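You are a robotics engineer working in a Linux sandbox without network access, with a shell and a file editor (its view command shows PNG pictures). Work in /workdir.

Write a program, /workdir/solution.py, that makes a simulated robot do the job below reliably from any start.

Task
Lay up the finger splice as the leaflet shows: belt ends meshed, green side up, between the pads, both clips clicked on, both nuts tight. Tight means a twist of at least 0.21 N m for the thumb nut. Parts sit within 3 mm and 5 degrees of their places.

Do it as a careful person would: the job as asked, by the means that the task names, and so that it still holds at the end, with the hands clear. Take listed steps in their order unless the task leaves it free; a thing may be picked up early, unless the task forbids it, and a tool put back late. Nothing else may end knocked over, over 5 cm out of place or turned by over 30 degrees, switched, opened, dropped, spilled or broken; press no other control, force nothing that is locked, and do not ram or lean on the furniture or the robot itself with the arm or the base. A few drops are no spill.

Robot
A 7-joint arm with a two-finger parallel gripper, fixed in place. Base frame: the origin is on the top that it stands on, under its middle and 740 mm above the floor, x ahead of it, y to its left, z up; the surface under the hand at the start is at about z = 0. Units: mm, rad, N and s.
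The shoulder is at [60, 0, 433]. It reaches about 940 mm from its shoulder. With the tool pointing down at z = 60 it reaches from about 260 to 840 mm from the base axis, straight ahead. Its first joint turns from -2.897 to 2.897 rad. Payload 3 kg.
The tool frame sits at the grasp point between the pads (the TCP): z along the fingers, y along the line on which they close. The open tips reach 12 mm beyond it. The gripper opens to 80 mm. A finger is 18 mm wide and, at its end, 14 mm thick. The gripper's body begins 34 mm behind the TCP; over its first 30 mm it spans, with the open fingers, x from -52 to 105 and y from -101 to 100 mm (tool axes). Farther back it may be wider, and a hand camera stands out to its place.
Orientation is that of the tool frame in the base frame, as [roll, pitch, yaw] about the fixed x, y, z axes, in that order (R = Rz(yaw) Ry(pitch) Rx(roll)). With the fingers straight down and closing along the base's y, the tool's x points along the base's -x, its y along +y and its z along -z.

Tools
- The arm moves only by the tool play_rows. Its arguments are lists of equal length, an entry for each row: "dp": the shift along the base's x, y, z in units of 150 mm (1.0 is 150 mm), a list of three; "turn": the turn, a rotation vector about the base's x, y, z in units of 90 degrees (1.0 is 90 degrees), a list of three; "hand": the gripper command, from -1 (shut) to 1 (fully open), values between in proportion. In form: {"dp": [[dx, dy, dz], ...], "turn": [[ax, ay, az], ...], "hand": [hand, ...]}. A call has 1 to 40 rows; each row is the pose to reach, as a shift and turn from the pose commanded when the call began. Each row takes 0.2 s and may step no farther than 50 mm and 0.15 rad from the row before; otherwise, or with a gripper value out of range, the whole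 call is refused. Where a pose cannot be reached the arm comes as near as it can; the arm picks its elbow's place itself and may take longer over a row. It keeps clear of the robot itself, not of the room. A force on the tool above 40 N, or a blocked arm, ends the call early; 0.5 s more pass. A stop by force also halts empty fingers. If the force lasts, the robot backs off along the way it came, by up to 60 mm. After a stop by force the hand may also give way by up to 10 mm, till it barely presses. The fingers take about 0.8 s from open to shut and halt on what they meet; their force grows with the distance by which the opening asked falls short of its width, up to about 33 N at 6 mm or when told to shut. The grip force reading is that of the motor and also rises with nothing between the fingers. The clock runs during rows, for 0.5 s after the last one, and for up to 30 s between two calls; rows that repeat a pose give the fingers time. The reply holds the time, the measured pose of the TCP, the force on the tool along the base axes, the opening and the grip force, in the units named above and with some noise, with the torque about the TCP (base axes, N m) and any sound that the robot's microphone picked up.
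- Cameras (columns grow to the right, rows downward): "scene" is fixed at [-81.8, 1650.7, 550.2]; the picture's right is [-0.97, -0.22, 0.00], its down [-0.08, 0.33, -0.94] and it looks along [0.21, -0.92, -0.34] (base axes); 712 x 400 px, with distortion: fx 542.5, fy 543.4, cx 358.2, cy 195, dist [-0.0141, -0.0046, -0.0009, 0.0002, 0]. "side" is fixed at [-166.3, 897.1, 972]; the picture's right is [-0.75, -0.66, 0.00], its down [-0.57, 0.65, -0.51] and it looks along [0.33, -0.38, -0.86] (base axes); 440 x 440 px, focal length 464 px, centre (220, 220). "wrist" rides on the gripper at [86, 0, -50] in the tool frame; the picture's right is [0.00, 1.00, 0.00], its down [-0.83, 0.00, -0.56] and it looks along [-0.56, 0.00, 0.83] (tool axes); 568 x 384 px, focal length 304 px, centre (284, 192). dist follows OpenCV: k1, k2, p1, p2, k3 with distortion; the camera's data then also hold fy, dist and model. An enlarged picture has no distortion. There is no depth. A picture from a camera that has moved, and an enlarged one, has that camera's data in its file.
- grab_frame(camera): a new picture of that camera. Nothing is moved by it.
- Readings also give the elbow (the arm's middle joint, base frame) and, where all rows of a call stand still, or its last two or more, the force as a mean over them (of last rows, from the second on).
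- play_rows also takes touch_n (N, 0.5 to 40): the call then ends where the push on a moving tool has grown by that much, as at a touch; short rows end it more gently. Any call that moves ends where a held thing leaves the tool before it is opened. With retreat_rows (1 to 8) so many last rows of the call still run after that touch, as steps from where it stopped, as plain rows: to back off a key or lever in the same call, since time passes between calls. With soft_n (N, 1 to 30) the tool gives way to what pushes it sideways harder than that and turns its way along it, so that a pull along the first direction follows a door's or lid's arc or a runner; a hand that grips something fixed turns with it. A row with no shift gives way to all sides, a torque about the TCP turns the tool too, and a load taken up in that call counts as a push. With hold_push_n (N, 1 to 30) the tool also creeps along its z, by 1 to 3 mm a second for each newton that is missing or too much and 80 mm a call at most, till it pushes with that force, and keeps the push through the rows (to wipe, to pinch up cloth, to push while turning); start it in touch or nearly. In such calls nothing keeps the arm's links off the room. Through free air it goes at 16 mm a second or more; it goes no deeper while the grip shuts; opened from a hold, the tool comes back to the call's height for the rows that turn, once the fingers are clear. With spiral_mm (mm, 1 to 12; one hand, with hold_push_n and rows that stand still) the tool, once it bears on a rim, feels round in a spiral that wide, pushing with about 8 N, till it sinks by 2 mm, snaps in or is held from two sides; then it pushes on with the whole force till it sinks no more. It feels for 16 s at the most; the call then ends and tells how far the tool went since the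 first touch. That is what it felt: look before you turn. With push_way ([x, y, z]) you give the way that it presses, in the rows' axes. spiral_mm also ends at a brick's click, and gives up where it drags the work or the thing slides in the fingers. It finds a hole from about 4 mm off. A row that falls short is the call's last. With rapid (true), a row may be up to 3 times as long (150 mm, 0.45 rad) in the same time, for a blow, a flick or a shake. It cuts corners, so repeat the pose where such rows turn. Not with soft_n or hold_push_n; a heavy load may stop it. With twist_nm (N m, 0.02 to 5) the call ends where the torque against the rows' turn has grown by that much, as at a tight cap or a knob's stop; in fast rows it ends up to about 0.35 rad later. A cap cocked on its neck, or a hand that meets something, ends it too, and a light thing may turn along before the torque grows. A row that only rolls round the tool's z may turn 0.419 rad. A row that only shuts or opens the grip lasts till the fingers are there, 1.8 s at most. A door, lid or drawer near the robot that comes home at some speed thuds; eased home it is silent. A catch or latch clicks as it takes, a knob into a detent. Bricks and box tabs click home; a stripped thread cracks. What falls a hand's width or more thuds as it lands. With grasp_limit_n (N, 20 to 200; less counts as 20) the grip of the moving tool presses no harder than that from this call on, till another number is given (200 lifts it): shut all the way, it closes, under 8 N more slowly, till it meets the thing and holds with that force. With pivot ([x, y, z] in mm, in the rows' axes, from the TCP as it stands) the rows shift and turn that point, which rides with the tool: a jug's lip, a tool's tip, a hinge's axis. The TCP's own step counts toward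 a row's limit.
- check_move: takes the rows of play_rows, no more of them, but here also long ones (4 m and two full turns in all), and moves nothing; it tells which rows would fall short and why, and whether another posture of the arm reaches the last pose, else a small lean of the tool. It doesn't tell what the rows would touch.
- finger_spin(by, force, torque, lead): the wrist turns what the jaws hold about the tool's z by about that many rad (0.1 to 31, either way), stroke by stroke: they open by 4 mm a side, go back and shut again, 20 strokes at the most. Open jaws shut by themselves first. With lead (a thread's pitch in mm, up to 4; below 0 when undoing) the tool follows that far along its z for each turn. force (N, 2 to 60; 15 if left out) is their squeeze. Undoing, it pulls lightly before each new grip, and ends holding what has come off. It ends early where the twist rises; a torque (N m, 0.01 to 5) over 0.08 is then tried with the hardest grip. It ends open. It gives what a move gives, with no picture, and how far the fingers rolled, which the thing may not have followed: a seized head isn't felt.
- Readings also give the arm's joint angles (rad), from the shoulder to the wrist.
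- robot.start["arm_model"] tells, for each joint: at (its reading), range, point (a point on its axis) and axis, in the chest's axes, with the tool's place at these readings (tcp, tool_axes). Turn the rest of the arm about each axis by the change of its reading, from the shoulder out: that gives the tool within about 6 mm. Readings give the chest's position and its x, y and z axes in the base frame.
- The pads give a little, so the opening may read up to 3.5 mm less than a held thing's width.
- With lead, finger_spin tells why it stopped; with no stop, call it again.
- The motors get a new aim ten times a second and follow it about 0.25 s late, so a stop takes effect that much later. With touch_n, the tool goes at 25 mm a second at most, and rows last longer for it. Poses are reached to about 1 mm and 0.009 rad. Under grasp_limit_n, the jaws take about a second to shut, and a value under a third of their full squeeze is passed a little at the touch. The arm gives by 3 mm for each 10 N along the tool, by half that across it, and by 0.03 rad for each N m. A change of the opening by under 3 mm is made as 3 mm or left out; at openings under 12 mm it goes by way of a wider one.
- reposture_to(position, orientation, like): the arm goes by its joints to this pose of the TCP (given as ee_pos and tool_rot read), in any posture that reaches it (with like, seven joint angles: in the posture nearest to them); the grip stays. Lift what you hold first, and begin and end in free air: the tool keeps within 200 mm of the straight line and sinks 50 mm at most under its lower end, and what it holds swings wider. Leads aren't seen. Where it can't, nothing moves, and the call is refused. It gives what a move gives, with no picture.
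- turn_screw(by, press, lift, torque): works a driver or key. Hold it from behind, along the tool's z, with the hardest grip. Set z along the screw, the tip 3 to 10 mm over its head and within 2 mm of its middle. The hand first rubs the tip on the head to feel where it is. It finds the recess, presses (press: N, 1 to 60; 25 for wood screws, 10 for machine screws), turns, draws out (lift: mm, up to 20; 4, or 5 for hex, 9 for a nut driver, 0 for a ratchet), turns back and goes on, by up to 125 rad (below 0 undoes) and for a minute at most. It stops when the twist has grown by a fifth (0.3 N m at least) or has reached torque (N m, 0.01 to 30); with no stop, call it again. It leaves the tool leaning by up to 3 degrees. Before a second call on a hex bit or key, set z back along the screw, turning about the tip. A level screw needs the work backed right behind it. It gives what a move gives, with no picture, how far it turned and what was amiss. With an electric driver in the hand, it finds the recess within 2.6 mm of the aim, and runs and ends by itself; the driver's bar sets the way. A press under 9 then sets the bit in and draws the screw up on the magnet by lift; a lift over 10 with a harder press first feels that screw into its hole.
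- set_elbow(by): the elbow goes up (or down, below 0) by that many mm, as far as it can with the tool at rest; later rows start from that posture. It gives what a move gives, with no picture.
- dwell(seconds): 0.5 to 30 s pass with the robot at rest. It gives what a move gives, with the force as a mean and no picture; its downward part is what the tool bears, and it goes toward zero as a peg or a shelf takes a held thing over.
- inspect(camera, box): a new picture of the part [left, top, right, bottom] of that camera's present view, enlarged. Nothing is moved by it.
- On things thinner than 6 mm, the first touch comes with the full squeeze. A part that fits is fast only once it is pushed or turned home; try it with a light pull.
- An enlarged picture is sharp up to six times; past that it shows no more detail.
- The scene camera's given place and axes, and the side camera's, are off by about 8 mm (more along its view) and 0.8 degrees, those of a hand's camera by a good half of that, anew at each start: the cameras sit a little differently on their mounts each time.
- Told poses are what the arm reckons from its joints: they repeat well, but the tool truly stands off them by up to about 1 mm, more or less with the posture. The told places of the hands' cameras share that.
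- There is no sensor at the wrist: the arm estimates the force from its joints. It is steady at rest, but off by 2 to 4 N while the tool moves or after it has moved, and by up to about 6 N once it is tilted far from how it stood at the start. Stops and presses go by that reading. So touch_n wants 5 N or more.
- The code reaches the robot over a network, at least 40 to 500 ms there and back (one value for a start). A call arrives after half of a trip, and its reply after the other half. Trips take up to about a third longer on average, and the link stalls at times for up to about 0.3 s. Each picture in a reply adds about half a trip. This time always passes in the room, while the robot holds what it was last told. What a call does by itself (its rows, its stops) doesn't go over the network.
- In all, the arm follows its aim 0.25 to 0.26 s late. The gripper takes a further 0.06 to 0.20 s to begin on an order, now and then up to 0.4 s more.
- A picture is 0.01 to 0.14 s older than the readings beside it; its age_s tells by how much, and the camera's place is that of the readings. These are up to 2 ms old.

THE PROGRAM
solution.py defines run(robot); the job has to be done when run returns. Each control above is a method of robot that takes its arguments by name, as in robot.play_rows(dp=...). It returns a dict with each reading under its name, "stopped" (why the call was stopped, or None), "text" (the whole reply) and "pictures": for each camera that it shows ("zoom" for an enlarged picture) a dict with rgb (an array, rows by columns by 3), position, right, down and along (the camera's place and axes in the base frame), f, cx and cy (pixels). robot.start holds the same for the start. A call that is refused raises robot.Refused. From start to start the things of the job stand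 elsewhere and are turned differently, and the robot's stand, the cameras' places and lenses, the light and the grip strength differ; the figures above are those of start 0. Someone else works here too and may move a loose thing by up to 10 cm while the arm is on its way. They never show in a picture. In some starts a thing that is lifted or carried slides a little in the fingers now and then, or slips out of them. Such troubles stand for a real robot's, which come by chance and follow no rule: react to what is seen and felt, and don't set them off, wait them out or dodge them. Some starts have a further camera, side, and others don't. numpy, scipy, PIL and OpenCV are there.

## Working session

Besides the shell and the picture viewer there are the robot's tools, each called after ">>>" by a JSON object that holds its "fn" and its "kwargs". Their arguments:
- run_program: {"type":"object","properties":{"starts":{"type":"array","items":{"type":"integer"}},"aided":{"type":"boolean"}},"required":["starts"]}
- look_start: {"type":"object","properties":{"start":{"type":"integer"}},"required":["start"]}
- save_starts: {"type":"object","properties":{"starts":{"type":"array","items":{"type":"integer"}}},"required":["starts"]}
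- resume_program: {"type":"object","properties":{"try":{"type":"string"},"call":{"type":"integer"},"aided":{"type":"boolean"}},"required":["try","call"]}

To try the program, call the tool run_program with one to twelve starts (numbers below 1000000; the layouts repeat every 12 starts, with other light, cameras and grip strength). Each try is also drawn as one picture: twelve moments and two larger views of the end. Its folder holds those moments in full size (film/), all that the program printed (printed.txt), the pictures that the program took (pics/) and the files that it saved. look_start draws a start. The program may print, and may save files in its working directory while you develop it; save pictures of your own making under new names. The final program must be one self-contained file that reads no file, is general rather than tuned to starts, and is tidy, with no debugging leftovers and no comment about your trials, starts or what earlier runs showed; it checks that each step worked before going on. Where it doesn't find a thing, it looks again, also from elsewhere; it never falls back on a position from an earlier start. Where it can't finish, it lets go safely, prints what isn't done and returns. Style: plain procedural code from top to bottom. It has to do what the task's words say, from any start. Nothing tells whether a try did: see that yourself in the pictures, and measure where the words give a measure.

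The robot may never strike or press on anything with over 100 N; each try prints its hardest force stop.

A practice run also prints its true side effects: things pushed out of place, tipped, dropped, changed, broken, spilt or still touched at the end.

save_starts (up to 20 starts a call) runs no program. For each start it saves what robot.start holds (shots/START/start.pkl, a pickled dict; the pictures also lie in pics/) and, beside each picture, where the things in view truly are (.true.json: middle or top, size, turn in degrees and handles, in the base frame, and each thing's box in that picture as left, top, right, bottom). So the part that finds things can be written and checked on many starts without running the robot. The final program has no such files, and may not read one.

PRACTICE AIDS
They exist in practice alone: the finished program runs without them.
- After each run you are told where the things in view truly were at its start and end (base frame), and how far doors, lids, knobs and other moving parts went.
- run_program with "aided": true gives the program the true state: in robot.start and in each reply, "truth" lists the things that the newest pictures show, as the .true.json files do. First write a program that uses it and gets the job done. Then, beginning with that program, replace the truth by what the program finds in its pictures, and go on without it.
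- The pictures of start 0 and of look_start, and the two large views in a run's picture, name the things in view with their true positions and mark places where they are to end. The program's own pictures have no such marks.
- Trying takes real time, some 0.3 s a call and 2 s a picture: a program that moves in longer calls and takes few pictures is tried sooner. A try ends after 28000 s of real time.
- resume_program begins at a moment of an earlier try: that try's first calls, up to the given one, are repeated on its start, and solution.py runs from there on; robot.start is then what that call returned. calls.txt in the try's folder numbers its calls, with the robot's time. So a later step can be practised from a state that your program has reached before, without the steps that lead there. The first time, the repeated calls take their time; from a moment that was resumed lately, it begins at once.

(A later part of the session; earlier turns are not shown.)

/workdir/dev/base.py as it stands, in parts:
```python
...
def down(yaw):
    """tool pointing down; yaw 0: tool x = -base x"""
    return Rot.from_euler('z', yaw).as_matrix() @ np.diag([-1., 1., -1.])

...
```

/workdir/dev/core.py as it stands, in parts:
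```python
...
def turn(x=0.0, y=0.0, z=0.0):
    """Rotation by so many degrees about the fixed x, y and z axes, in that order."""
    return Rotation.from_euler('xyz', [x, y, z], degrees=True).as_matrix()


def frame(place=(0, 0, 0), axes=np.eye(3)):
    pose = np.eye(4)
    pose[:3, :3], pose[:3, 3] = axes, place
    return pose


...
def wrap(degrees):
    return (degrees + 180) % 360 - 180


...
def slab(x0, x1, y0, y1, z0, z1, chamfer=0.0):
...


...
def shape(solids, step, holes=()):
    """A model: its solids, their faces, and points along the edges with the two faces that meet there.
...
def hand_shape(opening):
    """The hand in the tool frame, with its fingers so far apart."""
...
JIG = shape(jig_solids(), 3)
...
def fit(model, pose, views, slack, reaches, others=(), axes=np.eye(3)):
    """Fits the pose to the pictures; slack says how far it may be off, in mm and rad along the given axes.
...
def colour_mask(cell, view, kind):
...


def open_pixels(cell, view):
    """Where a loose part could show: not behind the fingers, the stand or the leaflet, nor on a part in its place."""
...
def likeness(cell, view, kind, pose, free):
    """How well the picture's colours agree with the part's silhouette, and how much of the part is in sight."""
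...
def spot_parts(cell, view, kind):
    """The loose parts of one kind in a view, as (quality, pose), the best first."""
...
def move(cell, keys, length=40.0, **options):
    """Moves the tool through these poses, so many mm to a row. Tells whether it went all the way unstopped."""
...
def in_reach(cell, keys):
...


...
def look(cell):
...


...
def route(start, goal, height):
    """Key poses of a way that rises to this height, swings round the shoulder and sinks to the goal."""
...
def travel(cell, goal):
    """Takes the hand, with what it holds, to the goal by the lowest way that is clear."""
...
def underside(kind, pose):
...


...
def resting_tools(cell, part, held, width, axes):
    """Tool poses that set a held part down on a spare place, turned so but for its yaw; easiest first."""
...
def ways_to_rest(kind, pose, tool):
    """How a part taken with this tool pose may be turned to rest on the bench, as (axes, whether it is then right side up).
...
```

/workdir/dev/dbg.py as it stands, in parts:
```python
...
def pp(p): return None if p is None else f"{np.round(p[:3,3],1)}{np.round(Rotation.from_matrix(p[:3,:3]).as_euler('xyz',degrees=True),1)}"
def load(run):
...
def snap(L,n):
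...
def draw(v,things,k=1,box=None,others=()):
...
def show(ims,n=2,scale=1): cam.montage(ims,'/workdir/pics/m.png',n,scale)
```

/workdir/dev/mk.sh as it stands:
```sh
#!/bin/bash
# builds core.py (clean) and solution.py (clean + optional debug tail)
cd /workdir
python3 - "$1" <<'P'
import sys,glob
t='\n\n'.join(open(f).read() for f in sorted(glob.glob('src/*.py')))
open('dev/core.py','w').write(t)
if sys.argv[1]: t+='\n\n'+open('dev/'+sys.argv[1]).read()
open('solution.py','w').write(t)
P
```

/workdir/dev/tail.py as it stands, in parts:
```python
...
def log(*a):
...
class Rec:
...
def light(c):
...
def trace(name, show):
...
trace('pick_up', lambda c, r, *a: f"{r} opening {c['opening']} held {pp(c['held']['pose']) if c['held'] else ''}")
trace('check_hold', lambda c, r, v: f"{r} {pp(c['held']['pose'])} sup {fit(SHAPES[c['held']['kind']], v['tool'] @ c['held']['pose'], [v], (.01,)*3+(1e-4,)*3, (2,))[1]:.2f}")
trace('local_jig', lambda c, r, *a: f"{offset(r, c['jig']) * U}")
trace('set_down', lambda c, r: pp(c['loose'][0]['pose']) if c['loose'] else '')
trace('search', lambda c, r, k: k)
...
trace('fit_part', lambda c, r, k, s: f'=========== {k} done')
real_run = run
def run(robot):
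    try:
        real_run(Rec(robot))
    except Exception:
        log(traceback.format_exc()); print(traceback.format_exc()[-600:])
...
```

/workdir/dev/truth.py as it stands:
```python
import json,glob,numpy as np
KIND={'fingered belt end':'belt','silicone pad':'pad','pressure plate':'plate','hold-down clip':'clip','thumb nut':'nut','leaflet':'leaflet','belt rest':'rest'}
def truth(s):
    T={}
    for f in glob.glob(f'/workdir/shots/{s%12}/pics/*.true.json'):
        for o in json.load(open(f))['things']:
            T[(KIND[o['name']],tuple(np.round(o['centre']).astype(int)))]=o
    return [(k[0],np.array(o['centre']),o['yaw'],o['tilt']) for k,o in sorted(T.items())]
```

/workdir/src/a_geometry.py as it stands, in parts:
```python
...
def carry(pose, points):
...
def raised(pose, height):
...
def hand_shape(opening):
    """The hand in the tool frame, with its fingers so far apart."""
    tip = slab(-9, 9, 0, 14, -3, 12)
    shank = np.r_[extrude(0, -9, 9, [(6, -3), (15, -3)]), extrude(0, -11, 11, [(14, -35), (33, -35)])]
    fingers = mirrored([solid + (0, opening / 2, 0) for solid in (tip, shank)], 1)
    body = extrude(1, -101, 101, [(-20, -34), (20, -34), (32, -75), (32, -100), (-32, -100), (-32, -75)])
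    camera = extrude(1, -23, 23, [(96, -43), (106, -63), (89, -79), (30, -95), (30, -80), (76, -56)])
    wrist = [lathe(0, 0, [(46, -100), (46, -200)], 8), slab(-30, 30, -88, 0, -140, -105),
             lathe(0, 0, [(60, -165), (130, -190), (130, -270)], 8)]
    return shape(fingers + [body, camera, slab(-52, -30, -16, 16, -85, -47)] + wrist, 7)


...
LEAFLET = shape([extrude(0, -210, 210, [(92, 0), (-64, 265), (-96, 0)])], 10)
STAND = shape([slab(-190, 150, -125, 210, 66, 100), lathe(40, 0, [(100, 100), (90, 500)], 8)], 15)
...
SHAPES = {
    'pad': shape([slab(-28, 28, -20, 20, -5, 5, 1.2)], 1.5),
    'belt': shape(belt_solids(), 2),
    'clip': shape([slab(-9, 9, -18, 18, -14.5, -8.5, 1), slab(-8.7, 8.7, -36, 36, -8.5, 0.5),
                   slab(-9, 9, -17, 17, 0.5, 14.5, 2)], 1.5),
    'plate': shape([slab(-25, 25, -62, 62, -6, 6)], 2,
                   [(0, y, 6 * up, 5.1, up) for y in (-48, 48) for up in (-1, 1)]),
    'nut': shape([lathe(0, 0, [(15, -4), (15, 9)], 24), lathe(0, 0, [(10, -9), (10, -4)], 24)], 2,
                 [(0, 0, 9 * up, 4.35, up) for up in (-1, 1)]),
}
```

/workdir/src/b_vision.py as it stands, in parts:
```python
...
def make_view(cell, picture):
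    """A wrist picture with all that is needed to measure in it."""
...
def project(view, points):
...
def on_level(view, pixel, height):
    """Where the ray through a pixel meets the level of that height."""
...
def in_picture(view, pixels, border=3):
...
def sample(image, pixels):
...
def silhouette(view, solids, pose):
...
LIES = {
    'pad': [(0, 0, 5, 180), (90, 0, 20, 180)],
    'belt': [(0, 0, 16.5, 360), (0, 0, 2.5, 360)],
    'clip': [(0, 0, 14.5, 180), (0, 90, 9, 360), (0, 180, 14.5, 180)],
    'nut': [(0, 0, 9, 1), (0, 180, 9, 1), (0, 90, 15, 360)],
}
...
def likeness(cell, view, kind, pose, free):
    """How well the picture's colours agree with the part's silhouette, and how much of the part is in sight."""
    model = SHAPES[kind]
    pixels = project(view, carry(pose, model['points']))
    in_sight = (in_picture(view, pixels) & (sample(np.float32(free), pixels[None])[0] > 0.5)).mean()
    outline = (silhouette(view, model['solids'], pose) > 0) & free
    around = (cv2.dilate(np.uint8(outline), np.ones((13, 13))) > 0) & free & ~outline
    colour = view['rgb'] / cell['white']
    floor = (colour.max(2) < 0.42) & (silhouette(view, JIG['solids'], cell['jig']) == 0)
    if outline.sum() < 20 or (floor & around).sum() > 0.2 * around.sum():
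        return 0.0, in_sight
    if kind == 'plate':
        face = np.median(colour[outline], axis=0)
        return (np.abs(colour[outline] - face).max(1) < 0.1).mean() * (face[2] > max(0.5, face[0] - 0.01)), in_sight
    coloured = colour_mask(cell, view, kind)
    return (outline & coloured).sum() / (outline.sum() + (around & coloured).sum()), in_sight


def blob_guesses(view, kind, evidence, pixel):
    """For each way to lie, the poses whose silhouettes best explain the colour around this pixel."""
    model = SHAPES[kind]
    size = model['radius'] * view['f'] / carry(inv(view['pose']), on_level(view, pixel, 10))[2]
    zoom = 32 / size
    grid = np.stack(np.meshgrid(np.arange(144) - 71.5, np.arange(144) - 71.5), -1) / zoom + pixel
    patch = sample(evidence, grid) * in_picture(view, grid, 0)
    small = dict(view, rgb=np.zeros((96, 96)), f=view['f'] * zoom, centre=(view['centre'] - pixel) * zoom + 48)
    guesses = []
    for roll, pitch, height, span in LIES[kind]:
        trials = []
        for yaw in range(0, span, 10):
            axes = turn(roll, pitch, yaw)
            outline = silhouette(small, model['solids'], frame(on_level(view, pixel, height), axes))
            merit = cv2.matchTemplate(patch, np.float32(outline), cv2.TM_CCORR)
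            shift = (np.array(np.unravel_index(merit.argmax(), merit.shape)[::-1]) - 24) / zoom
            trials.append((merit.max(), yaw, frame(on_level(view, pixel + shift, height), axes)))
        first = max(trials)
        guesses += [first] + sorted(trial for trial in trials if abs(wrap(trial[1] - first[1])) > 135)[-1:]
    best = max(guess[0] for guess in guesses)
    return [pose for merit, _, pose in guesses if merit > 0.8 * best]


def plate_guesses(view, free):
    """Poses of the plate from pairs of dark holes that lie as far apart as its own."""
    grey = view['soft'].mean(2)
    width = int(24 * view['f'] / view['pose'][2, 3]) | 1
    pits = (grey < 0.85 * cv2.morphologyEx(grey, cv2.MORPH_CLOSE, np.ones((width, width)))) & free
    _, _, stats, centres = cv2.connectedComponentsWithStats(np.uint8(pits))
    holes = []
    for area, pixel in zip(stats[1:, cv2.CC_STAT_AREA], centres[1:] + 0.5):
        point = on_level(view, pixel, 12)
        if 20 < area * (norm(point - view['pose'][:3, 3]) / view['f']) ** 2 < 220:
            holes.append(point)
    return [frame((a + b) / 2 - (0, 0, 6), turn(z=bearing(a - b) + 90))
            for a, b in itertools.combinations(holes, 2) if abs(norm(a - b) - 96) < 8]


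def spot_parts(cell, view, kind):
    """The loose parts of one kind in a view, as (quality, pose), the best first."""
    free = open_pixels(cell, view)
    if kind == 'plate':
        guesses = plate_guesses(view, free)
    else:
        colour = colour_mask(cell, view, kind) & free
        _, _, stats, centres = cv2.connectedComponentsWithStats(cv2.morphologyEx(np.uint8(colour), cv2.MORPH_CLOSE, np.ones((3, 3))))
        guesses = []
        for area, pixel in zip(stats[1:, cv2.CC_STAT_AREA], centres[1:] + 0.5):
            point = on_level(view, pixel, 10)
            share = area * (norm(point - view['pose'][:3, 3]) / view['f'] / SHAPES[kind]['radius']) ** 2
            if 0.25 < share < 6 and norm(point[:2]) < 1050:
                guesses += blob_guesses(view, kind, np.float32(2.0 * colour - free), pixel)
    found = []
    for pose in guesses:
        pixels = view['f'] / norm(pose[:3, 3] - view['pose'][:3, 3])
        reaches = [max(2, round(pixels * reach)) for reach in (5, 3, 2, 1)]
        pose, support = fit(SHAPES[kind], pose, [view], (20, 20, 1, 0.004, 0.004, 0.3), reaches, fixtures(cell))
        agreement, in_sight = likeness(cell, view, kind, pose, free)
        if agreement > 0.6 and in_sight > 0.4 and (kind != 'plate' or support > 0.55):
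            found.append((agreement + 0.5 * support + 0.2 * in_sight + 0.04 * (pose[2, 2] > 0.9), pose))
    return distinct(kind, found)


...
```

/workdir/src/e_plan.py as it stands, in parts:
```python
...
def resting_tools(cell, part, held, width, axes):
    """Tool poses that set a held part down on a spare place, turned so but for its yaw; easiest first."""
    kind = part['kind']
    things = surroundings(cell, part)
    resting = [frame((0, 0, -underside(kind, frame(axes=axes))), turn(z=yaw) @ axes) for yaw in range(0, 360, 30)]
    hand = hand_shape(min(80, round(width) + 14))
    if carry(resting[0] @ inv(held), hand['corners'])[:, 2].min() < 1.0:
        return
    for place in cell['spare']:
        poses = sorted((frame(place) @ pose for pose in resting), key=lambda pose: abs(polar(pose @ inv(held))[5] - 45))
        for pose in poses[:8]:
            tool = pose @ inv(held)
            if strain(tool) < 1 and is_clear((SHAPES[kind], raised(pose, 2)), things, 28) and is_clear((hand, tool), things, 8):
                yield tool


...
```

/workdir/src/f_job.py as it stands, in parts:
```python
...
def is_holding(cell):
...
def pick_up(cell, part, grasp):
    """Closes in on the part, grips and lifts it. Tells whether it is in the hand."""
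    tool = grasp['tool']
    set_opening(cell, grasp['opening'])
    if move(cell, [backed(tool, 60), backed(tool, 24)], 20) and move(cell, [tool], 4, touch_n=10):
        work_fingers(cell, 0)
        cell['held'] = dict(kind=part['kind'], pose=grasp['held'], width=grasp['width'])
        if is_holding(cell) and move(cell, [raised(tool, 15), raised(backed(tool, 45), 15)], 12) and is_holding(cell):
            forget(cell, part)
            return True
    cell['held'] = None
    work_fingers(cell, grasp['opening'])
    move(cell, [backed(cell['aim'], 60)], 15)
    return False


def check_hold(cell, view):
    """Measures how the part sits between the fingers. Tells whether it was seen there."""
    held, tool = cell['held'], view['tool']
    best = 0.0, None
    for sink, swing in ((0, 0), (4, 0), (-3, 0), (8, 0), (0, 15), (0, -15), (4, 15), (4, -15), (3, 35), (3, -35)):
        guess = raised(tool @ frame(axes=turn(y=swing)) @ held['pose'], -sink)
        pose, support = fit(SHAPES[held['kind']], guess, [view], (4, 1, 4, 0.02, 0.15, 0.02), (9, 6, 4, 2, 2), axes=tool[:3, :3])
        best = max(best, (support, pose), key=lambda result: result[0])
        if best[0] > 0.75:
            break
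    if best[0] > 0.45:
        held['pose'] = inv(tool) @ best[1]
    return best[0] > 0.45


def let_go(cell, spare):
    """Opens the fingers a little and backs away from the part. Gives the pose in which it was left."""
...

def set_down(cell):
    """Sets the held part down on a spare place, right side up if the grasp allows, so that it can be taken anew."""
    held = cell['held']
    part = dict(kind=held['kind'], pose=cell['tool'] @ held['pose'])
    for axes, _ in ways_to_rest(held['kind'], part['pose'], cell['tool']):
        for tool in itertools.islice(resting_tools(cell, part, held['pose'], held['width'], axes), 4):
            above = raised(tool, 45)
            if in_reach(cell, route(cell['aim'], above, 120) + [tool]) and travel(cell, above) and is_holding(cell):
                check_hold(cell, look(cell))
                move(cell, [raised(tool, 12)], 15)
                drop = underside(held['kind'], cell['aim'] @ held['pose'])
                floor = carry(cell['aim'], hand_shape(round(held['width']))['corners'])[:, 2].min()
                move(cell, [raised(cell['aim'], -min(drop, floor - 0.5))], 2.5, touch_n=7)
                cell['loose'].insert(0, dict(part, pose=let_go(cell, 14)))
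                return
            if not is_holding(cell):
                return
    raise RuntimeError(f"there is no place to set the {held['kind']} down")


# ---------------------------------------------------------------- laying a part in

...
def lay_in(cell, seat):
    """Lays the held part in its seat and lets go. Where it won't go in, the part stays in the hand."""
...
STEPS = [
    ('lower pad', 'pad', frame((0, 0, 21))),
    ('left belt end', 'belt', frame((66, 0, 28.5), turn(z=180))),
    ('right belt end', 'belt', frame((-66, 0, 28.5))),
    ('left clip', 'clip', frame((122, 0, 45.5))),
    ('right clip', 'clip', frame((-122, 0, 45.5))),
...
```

View /workdir/pics/m.png

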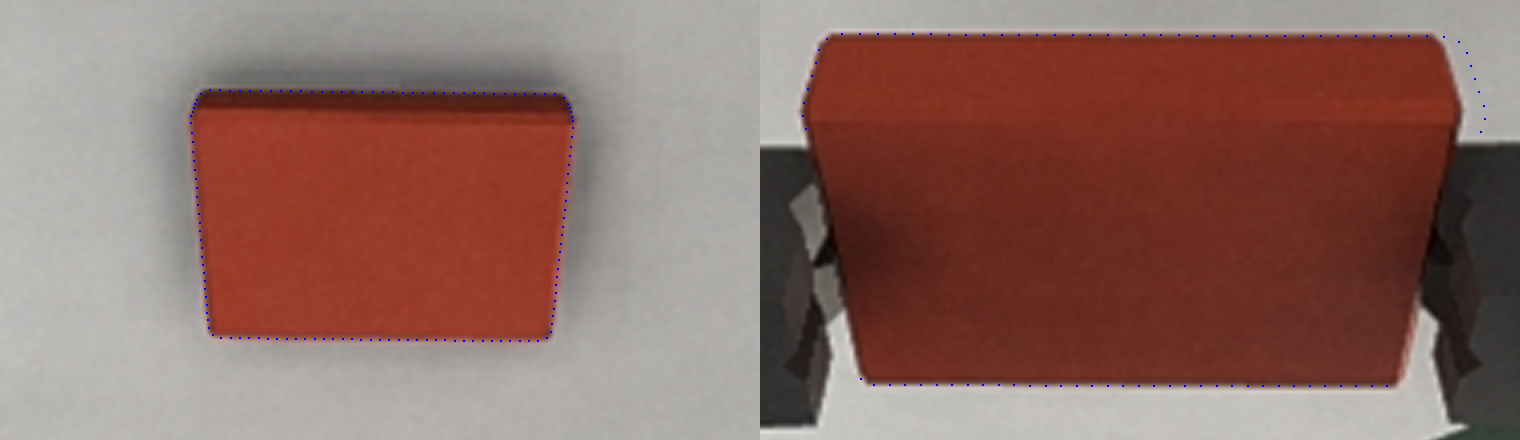

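```bash
cd /workdir; cat > /tmp/t4.py <<'P'
import sys; sys.path.insert(0,'/workdir/dev')
from dbg import *
L=load('011_start0');mount,jig=pickle.load(open('/tmp/cal0.pkl','rb'))
print(L[1][50][2]['ee_pos'],L[1][33][2]['ee_pos'])
for n in (36,53,57,65):
    c,v=snap(L,n);v['pose']=v['tool']@mount;c['jig']=jig;c['mount']=mount
    p=v['tool']@c['held']['pose'];p=v['tool']@frame((-4,0,10.5),turn(180,0,-90)) if n>40 else v['tool']@frame((-11,0,10.5),turn(175,0,-90))
    for l,w,h in ((53,40,10),(54,40,10),(54.5,40,10),(55,40,10),(54.5,40.5,10.1)):
        m=shape([slab(-l/2,l/2,-w/2,w/2,-h/2,h/2,1.9)],1.5)
        q,s=fit(m,p,[v],(4,1,4,.02,.15,.02),(9,6,4,2,2),axes=v['tool'][:3,:3])
        print(n,l,w,pp(inv(v['tool'])@q),round(s,2))
P
python3 /tmp/t4.py
```

```text
[35.5, 457.6, 16.0] [142.8, 274.8, 15.4]
36 53 40 [-12.5  -0.2  11.9][176.5  -0.4 -89.6] 0.99
36 54 40 [-14.5  -0.2  13.4][177.7  -0.4 -89.6] 0.99
36 54.5 40 [-15.5  -0.2  14.1][178.4  -0.4 -89.6] 0.99
36 55 40 [-16.   -0.3  14.5][178.7  -0.4 -89.6] 0.98
36 54.5 40.5 [-15.4  -0.2  14. ][177.4  -0.4 -89.6] 0.99
53 53 40 [-1.7  0.3  9.8][-179.9   -0.4  -89.9] 1.0
53 54 40 [-3.1  0.3 10.9][-178.9   -0.4  -89.9] 1.0
53 54.5 40 [-3.7  0.3 11.5][-178.4   -0.4  -89.9] 1.0
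53 55 40 [-4.5  0.3 12.1][-177.8   -0.4  -89.9] 1.0
53 54.5 40.5 [-4.   0.3 11.6][-179.1   -0.4  -89.9] 1.0
57 53 40 [-1.3  0.2  9.6][-179.7   -0.3  -89.8] 0.99
57 54 40 [-2.7  0.3 10.7][-178.6   -0.4  -89.8] 0.99
57 54.5 40 [-3.5  0.3 11.4][-178.    -0.4  -89.8] 0.99
57 55 40 [-4.1  0.3 11.9][-177.4   -0.4  -89.9] 0.98
57 54.5 40.5 [-3.7  0.3 11.5][-178.7   -0.4  -89.8] 0.99
65 53 40 [-1.3  0.3  9.6][-179.8   -0.3  -89.8] 0.96
65 54 40 [-2.7  0.3 10.7][-178.7   -0.3  -89.8] 0.99
65 54.5 40 [-3.5  0.3 11.4][-178.    -0.3  -89.8] 0.98
65 55 40 [-4.2  0.3 11.9][-177.4   -0.3  -89.8] 0.98
65 54.5 40.5 [-3.7  0.3 11.5][-178.8   -0.2  -89.7] 0.99
```

```bash
cd /workdir; python3 - <<'P'
def sub(p,*pairs):
    t=open(p).read()
    for a,b in zip(pairs[::2],pairs[1::2]):
        assert t.count(a)==1,(p,a,t.count(a))
        t=t.replace(a,b)
    open(p,'w').write(t)
open('/workdir/dev/sub.py','w').write('''def sub(p,*pairs):
    p='/workdir/'+p
    t=open(p).read()
    for a,b in zip(pairs[::2],pairs[1::2]):
        assert t.count(a)==1,(p,a,t.count(a))
        t=t.replace(a,b)
    open(p,'w').write(t)
''')
sub('src/a_geometry.py',"-5, 5, 1.2)], 1.5)","-5, 5, 1.9)], 1.5)","tip = slab(-9, 9, 0, 14, -3, 12)","tip = slab(-9, 9, 0, 14, -5.5, 12)",
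"[(6, -3), (15, -3)]","[(6, -5.5), (15, -5.5)]",
"""for up in (-1, 1)]),
}""","""for up in (-1, 1)]),
}
# The soft pad as it looks in a grip across its length, and across its width.
SQUEEZED_PAD = {56: shape([slab(-27, 27, -20.2, 20.2, -5, 5, 1.9)], 1.5), 40: shape([slab(-28.2, 28.2, -19, 19, -5, 5, 1.9)], 1.5)}""")
sub('src/f_job.py',"""    held, tool = cell['held'], view['tool']
    best = 0.0, None
""","""    held, tool = cell['held'], view['tool']
    model = SQUEEZED_PAD[held['width']] if held['kind'] == 'pad' else SHAPES[held['kind']]
    best = 0.0, None
""","fit(SHAPES[held['kind']], guess, [view], (4, 1, 4, 0.02, 0.15, 0.02)","fit(model, guess, [view], (3, 1, 2, 0.02, 0.1, 0.02)")
sub('src/e_plan.py',"""    if carry(resting[0] @ inv(held), hand['corners'])[:, 2].min() < 1.0:
        return
    for place in cell['spare']:
        poses = sorted((frame(place) @ pose for pose in resting)""","""    drop = max(0, 1.1 - carry(resting[0] @ inv(held), hand['corners'])[:, 2].min())
    for place in cell['spare'] if drop < 6 else ():
        poses = sorted((raised(frame(place), drop) @ pose for pose in resting)""")
sub('dev/tail.py',"""real_run = run
def run(robot):
    try:
        real_run(Rec(robot))
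""","""_fit_part = fit_part
def fit_part(cell, kind, seat):
    pickle.dump(light(cell), open(f"cell_{len(cell['laid'])}.pkl", 'wb'))
    log('STEP', len(cell['laid']), kind)
    return _fit_part(cell, kind, seat)
RESUME = None
if RESUME:
    def survey(cell):
        c = pickle.load(open(RESUME, 'rb')); M = dict(SHAPES, STAND=STAND, LEAFLET=LEAFLET)
        for k in ('tall', 'laid'): c[k] = [(M[m], p) for m, p in c[k]]
        cell.update(c); cell['views'] = []
        STEPS[:] = STEPS[len(cell['laid']):]
    def spare_places(cell): return cell['spare']
real_run = run
def run(robot):
    try:
        real_run(Rec(robot))
""",""" sup {fit(SHAPES[c['held']['kind']], v""",""" sup {fit(SQUEEZED_PAD[c['held']['width']] if c['held']['kind'] == 'pad' else SHAPES[c['held']['kind']], v""")
P
cat > dev/resume.sh <<'P'
#!/bin/bash
# resume.sh RUN STEP : builds solution.py that resumes with the saved cell
cd /workdir; dev/mk.sh tail.py
d=$(ls -d runs/$1*); sed -i "s#^RESUME = None#RESUME = '/workdir/$d/cell_$2.pkl'#" solution.py; grep "STEP $2" $d/trace.txt
P
chmod +x dev/resume.sh; dev/mk.sh tail.py
```

```text
(no output)
```

>>> {"fn": "run_program", "kwargs": {"starts": [0]}}

```text
start 0: the program ran to its end; ended at 182 s after 108 calls; force stops 0; side effects: layup end is still touched; picture: runs/013_start0/film.png
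truly, at the start (base frame, mm): fingered belt end middle [119.0, 717.0, 17.0], turned -51.0 degrees; silicone pad middle [131.0, 269.0, 5.0], turned -39.0 degrees; fingered belt end middle [176.0, 763.0, 17.0], turned -51.0 degrees; silicone pad middle [242.0, 49.0, 5.0], turned 158.0 degrees; pressure plate middle [376.0, -34.0, 6.0], turned 65.0 degrees; hold-down clip middle [363.0, 694.0, 14.0], turned -77.0 degrees; thumb nut middle [379.0, 233.0, 9.0], turned -58.0 degrees; hold-down clip middle [348.0, 619.0, 14.0], turned -118.0 degrees; thumb nut middle [274.0, 154.0, 9.0], turned -57.0 degrees; leaflet middle [567.0, 428.0, 133.0], turned -101.0 degrees
truly, at the end (base frame, mm): fingered belt end middle [230.0, 517.0, 29.0], turned -90.0 degrees; silicone pad middle [229.0, 450.0, 21.0], turned -90.0 degrees; fingered belt end middle [231.0, 362.0, 163.0], turned -90.0 degrees; silicone pad middle [242.0, 49.0, 5.0], turned 158.0 degrees; pressure plate middle [376.0, -34.0, 6.0], turned 65.0 degrees; hold-down clip middle [363.0, 694.0, 14.0], turned -77.0 degrees; thumb nut middle [379.0, 233.0, 9.0], turned -58.0 degrees; hold-down clip middle [348.0, 619.0, 14.0], turned -118.0 degrees; thumb nut middle [274.0, 154.0, 9.0], turned -57.0 degrees; leaflet middle [567.0, 428.0, 133.0], turned -101.0 degrees; belt rest middle [145.0, 750.0, 7.0], turned -51.0 degrees
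Stopped: there is no place to set the belt down. Not done: right belt end, left clip, right clip, upper pad, pressure plate, back nut, front nut
```

```bash
cd /workdir; cut -c1-230 runs/013_start0/trace.txt | head -90
```

```text
[25 49s] survey jig [229.4 450.5  -0.4][-0.2 -0.1 90.2] mount [ 89.4  -0.1 -61. ][-34.3   0.1  90.1] pad[131.  268.3   4.7][  0.    0.  140.9] pad[241.   48.3   4.9][  0.    0.  158.3] belt[117.5 717.2  16.3][ -0.   -0.  -51.2] be
[25 49s] STEP 0 pad
[26 49s] choose_grasp pad polar [286.11  74.41  16.95   1.99   4.61 156.53] w 56 open 78 cost 2.2 final True 
[28 66s] reposture [166.2 364.8 360. ][180.    0.   50.9] 
[30 70s] look_again True [130.2 268.5   4.7][  0.1   0.  141. ] 
[31 70s] choose_grasp pad polar [286.1   74.57  16.89   2.04   4.67 156.42] w 56 open 78 cost 2.2 final True 
[35 79s] pick_up True opening 52.5 held [-8.3  0.  13. ][175.   0. -90.] 
[36 79s] check_hold True [-8.1  0.1 12.9][175.5   0.1 -89.9] sup 1.00 
[40 84s] check_hold True [-7.8  0.3 12.8][175.6   0.3 -89.9] sup 0.90 
[40 84s] local_jig [-0.69 -0.34 -0.02 -0.05  0.1  -0.04] 
[41 88s] lowered pad 0.33 [ 0.54  0.43  0.33 -0.03  0.16  0.12] time: 88.1 | ee_pos: [237.9, 450.9, 33.1] | ft_force: [-1.4, -1.1, 6.0] | ft_torque: [0.17, -0.05, 0.18] | grip_width: 52.5 | grasp_force: 33.2
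[44 93s] local_jig [-0.49 -0.54  0.31 -0.11 -0.01 -0.02] 
[44 93s] seated? pad [ 0.21  0.06  1.48  0.63 -0.71 -0.16] 1.00
[44 93s] fit_part =========== pad done 
[44 93s] STEP 1 belt
[45 93s] choose_grasp belt polar [723.87  85.74  22.28  -0.03   0.03  43.1 ] w 40 open 62 cost 0.0 final True 
[47 97s] look_again True [114.6 718.9   5.1][ -0.   -0.  -50.8] 
[48 97s] choose_grasp belt polar [725.32  85.99  13.25  -0.02   0.04  43.19] w 40 open 62 cost 0.0 final True 
[52 106s] pick_up True opening 39.3 held [6.  0.  8.2][180.   0.   0.] 
[53 106s] check_hold True [9.9 0.4 0.8][179.9   0.2   0.6] sup 0.98 
[57 110s] check_hold True [10.5  0.5  0.7][179.8   0.1   0.6] sup 0.95 
[57 110s] local_jig [-0.31 -0.02 -0.58 -0.08  0.05  0.03] 
[58 114s] lowered belt 0.42 [-0.04 -0.04  0.42 -0.1  -0.06 -0.16] time: 114.1 | ee_pos: [229.0, 526.9, 28.7] | ft_force: [0.7, 0.0, 3.9] | ft_torque: [-0.19, 0.15, 0.05] | grip_width: 39.3 | grasp_force: 32.7
[61 118s] local_jig [-0.56  0.06 -0.27 -0.13  0.    0.02] 
[61 118s] seated? belt [ 0.35 -0.13  0.45 -0.13  0.2  -0.05] 0.91
[61 118s] fit_part =========== belt done 
[61 118s] STEP 2 belt
[62 118s] choose_grasp belt polar [786.06  81.86  15.56  14.41 -13.87  46.07] w 40 open 62 cost 1.7 final True 
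[64 124s] reposture [163.1 591.1 360. ][180.    0.  -52.1] 
[66 128s] look_again False [174.1 774.6   2.5][ -0.    0.  -52.1] 
[69 134s] search belt 
[70 134s] choose_grasp belt polar [780.36  82.09  15.13  10.88 -10.33  46.55] w 40 open 62 cost 1.2 final True 
[72 140s] look_again True [155.4 779.4   2.9][  0.   -0.  128.7] 
[73 140s] choose_grasp belt polar [780.18  82.65  15.14  10.82 -10.41  46.08] w 40 open 62 cost 1.2 final True 
[75 142s] look_again True [178.9 747.5  15.9][  0.   -0.  128.8] 
[76 142s] choose_grasp belt polar [752.91  80.62  21.91   0.     0.    48.14] w 40 open 62 cost 0.0 final True 
[78 145s] look_again True [159.1 775.    2.6][ -0.   -0.  128.8] 
[79 145s] choose_grasp belt polar [776.59  82.36  14.59   7.25  -6.9   46.44] w 40 open 62 cost 1.1 final True 
[81 147s] look_again True [174.7 753.2  15.8][  0.   -0.  128.7] 
[82 147s] choose_grasp belt polar [757.85  81.01  21.79   0.01  -0.    47.73] w 40 open 62 cost 0.0 final True 
[84 149s] look_again True [170.  759.1  15.8][  0.   -0.  -51.2] 
[87 154s] search belt 
[88 154s] choose_grasp belt polar [769.04  81.95  23.22   3.65  -3.42  46.83] w 40 open 62 cost 0.5 final True 
[90 161s] look_again True [170.1 761.3   2.6][  0.    0.  128.6] 
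[91 161s] choose_grasp belt polar [764.89  81.42  13.97   3.65  -3.39  47.14] w 40 open 62 cost 0.4 final True 
[93 163s] look_again True [159.1 775.5   2.5][ -0.   -0.  128.8] 
[94 163s] choose_grasp belt polar [777.09  82.36  14.59   7.26  -6.9   46.46] w 40 open 62 cost 1.2 final True 
[96 165s] look_again True [155.3 780.1   2.6][  0.   -0.  128.9] 
[97 165s] choose_grasp belt polar [780.89  82.66  15.15  10.84 -10.4   46.19] w 40 open 62 cost 1.2 final True 
[101 173s] pick_up True opening 39.3 held [-3.7  0.  14. ][-180.  -15. -180.] 
[102 173s] check_hold True [-2.8  0.2  3.7][-179.   -15.1  179.2] sup 0.51 
[106 179s] check_hold False [-2.8  0.2  3.7][-179.   -15.1  179.2] sup 0.38 
```

```bash
cd /workdir; cat > /tmp/t5.py <<'P'
import sys; sys.path.insert(0,'/workdir/dev')
from dbg import *
L=load('013_start0');ims=[]
for n in (47,66,72,84,102,106):
    c,v=snap(L,n)
    f=spot_parts(c,v,'belt') if n<100 else [(0,v['tool']@c['held']['pose'])]
    print(n,[(round(q,2),pp(p)) for q,p in f])
    ims.append(draw(v,[(SHAPES['belt'],p) for _,p in f],1))
show(ims,3)
P
python3 /tmp/t5.py
```

```text
47 [(np.float64(1.32), '[114.6 718.9   5.1][ -0.   -0.  -50.8]')]
66 []
72 [(np.float64(1.21), '[155.4 779.4   2.9][  0.   -0.  128.7]')]
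84 [(np.float64(1.66), '[170.  759.1  15.8][  0.   -0.  -51.2]')]
102 [(0, '[162.8 771.1  61. ][  0.3  -0.  128.8]')]
106 [(0, '[229.5 384.2  50.1][-0.2 -0.2 90.1]')]
```

View /workdir/pics/m.png

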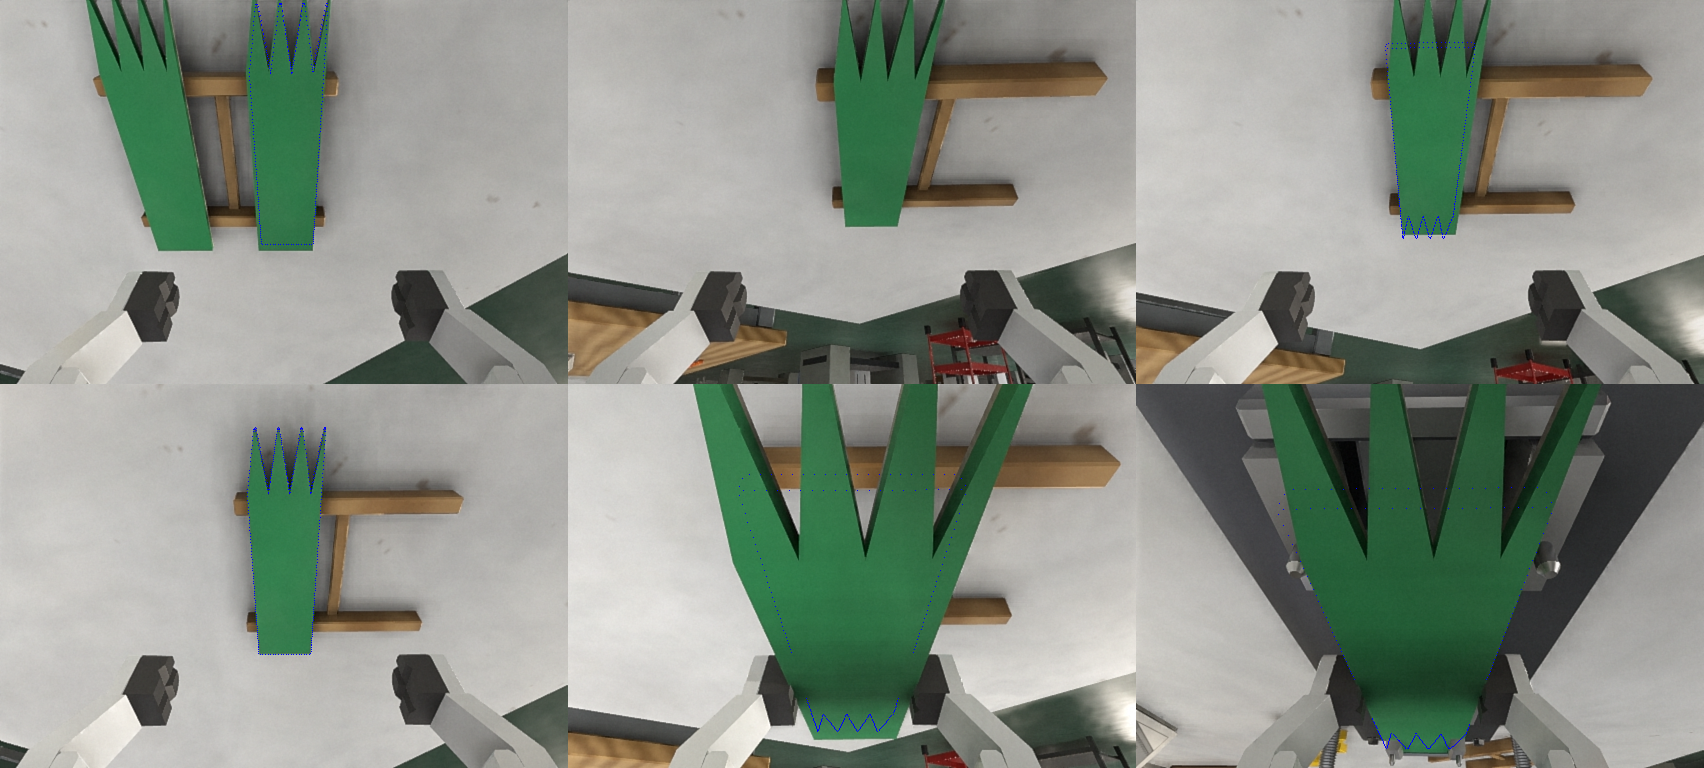

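```bash
cd /workdir; cat > /tmp/e.py <<'P'
import sys; sys.path.insert(0,'/workdir/dev')
from sub import sub
t=open('/workdir/src/b_vision.py').read()
a=t.index('def blob_guesses');b=t.index('def plate_guesses')
sub('src/b_vision.py',t[a:b],'''def blob_guesses(view, kind, evidence, pixel):
    """For each way to lie, the poses whose silhouettes best explain the colour around this pixel.

    They are matched in a small picture as the camera would take it looking straight down.
    """
    model, eye, middle = SHAPES[kind], view['pose'][:3, 3], on_level(view, pixel, 10)
    zoom = 36 / model['radius']
    small = dict(rgb=np.zeros((100, 100)), f=zoom * (eye[2] - 10), pose=frame(eye, turn(x=180)), centre=0)
    small['centre'] = 50 - project(small, middle)
    x, y = np.meshgrid((np.arange(160) - 79.5) / zoom, (79.5 - np.arange(160)) / zoom)
    grid = project(view, middle + np.stack([x, y, 0 * x], -1))
    patch = sample(evidence, grid) * in_picture(view, grid, 0)
    guesses = []
    for roll, pitch, height, span in LIES[kind]:
        trials = []
        for yaw in range(0, span, 4 if kind == 'belt' else 10):
            pose = frame(on_level(view, pixel, height), turn(roll, pitch, yaw))
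            merit = cv2.matchTemplate(patch, np.float32(silhouette(small, model['solids'], pose)), cv2.TM_CCORR)
            row, column = np.unravel_index(merit.argmax(), merit.shape)
            trials.append((merit.max(), yaw, frame(np.array([column - 30, 30 - row, 0]) * (eye[2] - height) / small['f']) @ pose))
        first = max(trials)
        guesses += [first] + sorted(trial for trial in trials if abs(wrap(trial[1] - first[1])) > 135)[-1:]
    best = max(guess[0] for guess in guesses)
    return [pose for merit, _, pose in guesses if merit > 0.8 * best]


''')
P
python3 /tmp/e.py; dev/mk.sh tail.py; cat > /tmp/t5.py <<'P'
import sys; sys.path.insert(0,'/workdir/dev')
from dbg import *
L=load('013_start0');ims=[]
for n in (47,66,69,72,75,78,81,84,87,90,93,96):
    c,v=snap(L,n);t=time.time()
    f=spot_parts(c,v,'belt')
    print(n,[(float(round(q,2)),pp(p)) for q,p in f],round(time.time()-t,1))
P
python3 /tmp/t5.py; cat dev/t_survey.py
```

```text
47 [(1.31, '[112.2 721.5   6.8][  0.    0.2 -51.2]')] 0.6
66 [(1.16, '[150.6 779.9   2.8][  0.   -0.  126.7]')] 0.3
69 [(1.5, '[170.4 769.2   2.5][  0.    0.  -51.4]')] 0.3
72 [(1.35, '[163.3 767.3  15.8][ -0.   -0.  128.8]')] 0.3
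75 [(1.32, '[169.8 758.9  16. ][  0.   -0.  128.8]')] 0.3
78 [(1.38, '[159.9 771.2  16.2][  0.   -0.  128.8]')] 0.3
81 [(1.35, '[163.6 767.   15.8][  0.   -0.  128.8]')] 0.3
84 [(1.66, '[170.  759.1  15.8][  0.   -0.  -51.2]')] 0.3
87 [(1.52, '[170.5 769.2   2.5][  0.    0.  -51.3]')] 0.3
90 [(1.35, '[162.9 767.7  15.8][  0.   -0.  128.8]')] 0.3
93 [(1.36, '[161.5 769.7  16. ][  0.   -0.  128.8]')] 0.3
96 [(1.17, '[155.7 776.3   3.3][  0.   -0.  126.9]')] 0.3
import sys,glob,pickle,time; sys.path.insert(0,'/workdir/dev')
from core import *
import cam
from truth import truth
np.set_printoptions(precision=1,suppress=True)
def draw(v,things,k=1):
    im=cv2.resize(v['rgb'].astype(np.uint8),None,fx=k,fy=k,interpolation=cv2.INTER_CUBIC)
    for m,p in things:
        for u in project(v,visible_edges(m,p,v,[])[0])*k: im[int(u[1]),int(u[0])]=(255,0,255)
    return im
if __name__=='__main__':
  ims=[]
  for s in map(int,sys.argv[1:]):
    t0=time.time()
    o=pickle.load(open(f'/workdir/runs/009_start{s}/survey.pkl','rb'))
    cell=dict(mount=np.eye(4),told_mount=frame((86,0,-50),np.array([[0,-.8274,-.5615],[1,0,0],[0,-.5615,.8274]])),opening=0,laid=[],loose=[],tall=[(STAND,np.eye(4))])
    V=[make_view(cell,r['pictures']['wrist']) for r in o]
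    cell['white']=bench_colour(V);cell['jig']=find_jig(V)
    lf=find_leaflet(cell,V);cell['tall'].append((LEAFLET,lf));rel=inv(cell['jig'])@lf
    T=truth(s)
    print(s,'jig',cell['jig'][:3,3],round(bearing(cell['jig'][:3,0]),1),'leaf',lf[:2,3],rel[:2,3],round(bearing(rel[:3,0]),1),[c[:2] for k,c,_,_ in T if k=='leaflet'],round(time.time()-t0,1))
    th=[]
    line=''
    for kind in SHAPES:
        F=distinct(kind,[x for v in V for x in spot_parts(cell,v,kind)])
        n=sum(k==kind for k,*_ in T)
        if len(F)!=n: line+=f' !!{kind} {len(F)}/{n}'
        for q,p in F:
            th.append((SHAPES[kind],p))
            e,c,y,t=min((norm(c[:2]-p[:2,3]),tuple(c),y,t) for k,c,y,t in T if k==kind)
            R=turn(0,t,y);a=np.degrees(np.arccos(np.clip(R[:,2]@p[:3,2],-1,1)));b=wrap(bearing(p[:3,1])-bearing(R[:,1]))
            if kind!='belt': b=wrap(2*b)/2
            line+=f' {kind[:2]} {q:.2f}/{e:.0f}'+(f'/tilt{a:.0f}' if a>10 else '')+(f'/yaw{b:.0f}' if abs(b)>5 and kind!='nut' else '')+(f'/z{p[2,3]:.0f}' if abs(p[2,3]-c[2])>5 else '')
    print('  ',line,round(time.time()-t0,1))
    ims+=[draw(v,th+[(JIG_FOOT,cell['jig']),(LEAFLET,lf)]) for v in V]
  cam.montage(ims[-12:],'/workdir/pics/m.png',4,0.8)
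```

```bash
cd /workdir; cat > /tmp/t5.py <<'P'
import sys; sys.path.insert(0,'/workdir/dev')
from dbg import *
L=load('013_start0');ims=[]
bg=core.blob_guesses
def f(*a):
    r=bg(*a);print('   guesses',[pp(p) for p in r]);return r
core.blob_guesses=f
for n in (72,87):
    c,v=snap(L,n);t=time.time()
    f=spot_parts(c,v,'belt')
    g=frame((172,759,16.5),turn(z=-51))
    for p in [g]+[p for _,p in f]:
        q,s=fit(SHAPES['belt'],p,[v],(20,20,1,.004,.004,.3),(8,5,3,2));print(n,pp(q),s,likeness(c,v,'belt',q,open_pixels(c,v)))
    m=colour_mask(c,v,'belt');ims.append(np.uint8(v['rgb']*(.4+.6*open_pixels(c,v)[...,None])*(1-m[...,None])))
show(ims,2)
P
python3 /tmp/t5.py
```

```text
   guesses ['[171.1 758.4  16.5][  0.   0. -52.]', '[162.5 767.1  16.5][  0.   0. 128.]', '[158.  772.7   2.5][  0.   0. -52.]', '[153.2 779.9   2.5][  0.   0. 128.]']
72 [169.8 759.2  15.7][ -0.   -0.1 -51.2] 0.9327485380116959 (0.0, np.float64(0.9149659863945578))
72 [163.4 767.1  15.6][ -0.   -0.  128.8] 0.5066225165562914 (np.float64(0.8395200811130513), np.float64(1.0))
   guesses ['[173.2 756.4  16.5][  0.   0. -52.]', '[170.9 760.8  16.5][  0.   0. 132.]', '[173.6 769.5   2.5][  0.   0. -48.]', '[171.3 769.5   2.5][  0.   0. 132.]']
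87 [171.3 757.1  16.5][  0.    0.  -51.2] 0.9219512195121952 (np.float64(0.8724179829890644), np.float64(0.7023809523809523))
87 [170.6 769.2   2.6][  0.    0.  -51.2] 0.8591549295774648 (np.float64(0.8703030303030304), np.float64(0.7414965986394558))
```

View /workdir/pics/m.png

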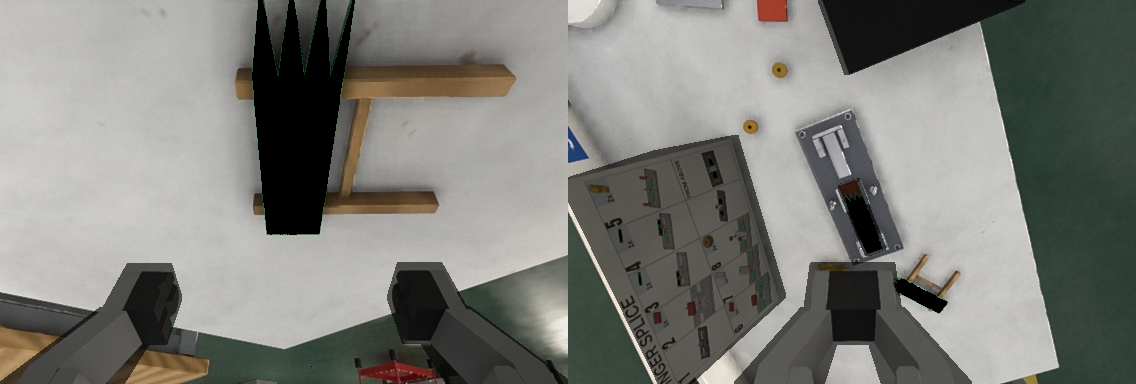

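```bash
cd /workdir; cat > /tmp/e.py <<'P'
import sys; sys.path.insert(0,'/workdir/dev')
from sub import sub
sub('src/b_vision.py',"""    floor = (colour.max(2) < 0.42) & (silhouette(view, JIG['solids'], cell['jig']) == 0)
    if outline.sum() < 20 or (floor & around).sum() > 0.2 * around.sum():
""","""    floor = (colour.max(2) < 0.42) & (silhouette(view, JIG['solids'], cell['jig']) == 0)
    farther = (cv2.dilate(np.uint8(outline), np.ones((25, 25))) > 0) & free & ~outline & ~around
    if outline.sum() < 20 or (floor & farther).sum() > 0.4 * farther.sum():
""")
sub('dev/t_survey.py',"""    V=[make_view(cell,r['pictures']['wrist']) for r in o]
""","""    V=[];cell['mount']=frame((86,0,-50),turn(-34.2,0,90))
    for r in o:
        p=r['pictures']['wrist'];cell['tool']=frame(p['position'], np.c_[p['right'], p['down'], p['along']])@inv(cell['mount']);V.append(make_view(cell,p))
""","""    print(s,'jig'""","""    0 and print(s,'jig'""","print('  ',line","print(s,line")
P
python3 /tmp/e.py; dev/mk.sh tail.py; (python3 dev/t_survey.py 12 13 14 15 16 17 > /tmp/a.txt & python3 dev/t_survey.py 18 19 20 21 22 23 > /tmp/b.txt; wait); cat /tmp/a.txt /tmp/b.txt
```

```text
12  pa 1.60/2 pa 1.60/3 !!belt 1/2 be 1.52/13/z3 cl 1.39/4 cl 1.38/9/tilt90/z9 pl 1.55/4 nu 1.40/3 nu 1.32/3 5.8
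13  pa 1.63/4 pa 1.61/4 be 1.51/21/z3 be 1.48/7 cl 1.41/9 cl 1.34/9/tilt90/yaw6/z14 pl 1.56/5 nu 1.40/5 nu 1.35/5 6.9
14  pa 1.67/7 pa 1.66/8 be 1.58/13/z3 be 1.57/20/z3 !!clip 3/2 cl 1.47/16 cl 1.47/6 cl 1.46/17 pl 1.59/5 nu 1.46/7 nu 1.43/6 8.0
15  pa 1.63/9 pa 1.62/10 be 1.53/9/z3 be 1.51/9/z2 cl 1.42/17 cl 1.34/14 pl 1.42/13 nu 1.45/11 nu 1.42/8 10.1
16  pa 1.64/9 pa 1.63/9 be 1.57/12/z3 be 1.56/33/yaw179/z3 cl 1.49/7 cl 1.48/13 pl 1.59/10 nu 1.46/9 nu 1.44/10 8.5
17  pa 1.55/2 pa 1.54/1 be 1.46/7/z2 be 1.41/16/z3 cl 1.26/11/tilt90/z14 cl 1.21/8 pl 1.61/4 nu 1.22/2 nu 1.20/2 6.4
18  pa 1.62/7 pa 1.58/7 be 1.55/5/z3 be 1.55/3/z3 cl 1.44/3 cl 1.40/11 pl 1.52/4 nu 1.43/7 nu 1.41/6 6.9
19  pa 1.62/3 pa 1.62/7 be 1.52/21/z3 be 1.48/11 cl 1.40/11 cl 1.33/13 pl 1.59/9 nu 1.41/6 nu 1.40/5 5.7
20  pa 1.58/10 pa 1.58/10 be 1.48/18/z3 be 1.47/10/z2 cl 1.47/8 cl 1.37/7 pl 1.54/9 nu 1.38/8 nu 1.35/9 7.3
21  pa 1.59/10 pa 1.59/12 be 1.53/11/z3 be 1.46/7/z2 !!clip 3/2 cl 1.37/21 cl 1.28/8 cl 0.95/521/yaw68 pl 1.58/15 nu 1.38/13 nu 1.31/11 5.9
22  pa 1.62/7 pa 1.61/6 be 1.53/16/z3 be 0.97/35/yaw39 cl 1.41/2/tilt90/z14 cl 1.35/7 pl 1.57/12 nu 1.33/7 nu 1.32/5 7.5
23  pa 1.60/3 pa 1.59/4 be 1.52/8/z2 be 1.51/7/z2 !!clip 3/2 cl 1.35/7 cl 1.30/8 cl 0.87/590/tilt90/yaw60/z14 pl 1.43/2 nu 1.38/3 nu 1.29/4 6.0
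```

```bash
cd /workdir; cat > /tmp/e.py <<'P'
import sys; sys.path.insert(0,'/workdir/dev')
from sub import sub
sub('src/b_vision.py',"""            found.append((agreement + 0.5 * support + 0.2 * in_sight + 0.04 * (pose[2, 2] > 0.9), pose))""",
"""            usual = pose[2, 2] > 0.9 and (kind != 'belt' or pose[2, 3] > 10)
            found.append((agreement + 0.5 * support + 0.2 * in_sight + 0.05 * usual, pose))""")
t=open('/workdir/src/f_job.py').read()
a=t.index('def set_down');b=t.index('# ---------------------------------------------------------------- laying a part in')
sub('src/f_job.py',t[a:b],'''def set_down(cell, regrasp=True):
    """Sets the held part down so that it can be taken anew.

    It goes to a spare place, right side up if the grasp allows, or else back to where it was taken from.
    """
    held = cell['held']
    part = dict(kind=held['kind'], pose=cell['tool'] @ held['pose'])
    ways = ways_to_rest(held['kind'], part['pose'], cell['tool']) if regrasp else []
    tools = (tool for axes, _ in ways for tool in itertools.islice(resting_tools(cell, part, held['pose'], held['width'], axes), 4))
    for tool in itertools.chain(tools, [held['origin']]):
        above = raised(tool, 45)
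        if in_reach(cell, route(cell['aim'], above, 120) + [tool]) and travel(cell, above) and is_holding(cell):
            check_hold(cell, look(cell))
            move(cell, [raised(tool, 15)], 15)
            drop = 15 if tool is held['origin'] else underside(held['kind'], cell['aim'] @ held['pose'])
            floor = carry(cell['aim'], hand_shape(round(held['width']))['corners'])[:, 2].min()
            move(cell, [raised(cell['aim'], -min(drop, floor - 0.5))], 2.5, touch_n=7)
            cell['loose'].insert(0, dict(part, pose=let_go(cell, 14)))
            return
        if not is_holding(cell):
            return
    raise RuntimeError(f"there is no place to set the {held['kind']} down")


''',"cell['held'] = dict(kind=part['kind'], pose=grasp['held'], width=grasp['width'])","cell['held'] = dict(kind=part['kind'], pose=grasp['held'], width=grasp['width'], origin=tool)",
"""        check_hold(cell, look(cell))
        if grasp['final'] and lay_in(cell, seat):""","""        seen = check_hold(cell, look(cell))
        if seen and grasp['final'] and lay_in(cell, seat):""","            set_down(cell)\n        cell['held'] = None","            set_down(cell, seen)\n        cell['held'] = None",
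"""    if best[0] > 0.45:
        held['pose'] = inv(tool) @ best[1]
    return best[0] > 0.45""","""    if best[0] > 0.6:
        held['pose'] = inv(tool) @ best[1]
    return best[0] > 0.6""")
sub('dev/tail.py',"trace('set_down', lambda c, r: pp","trace('set_down', lambda c, r, *a: pp")
P
python3 /tmp/e.py; dev/resume.sh 013 2
```

```text
[61 118s] STEP 2 belt
```

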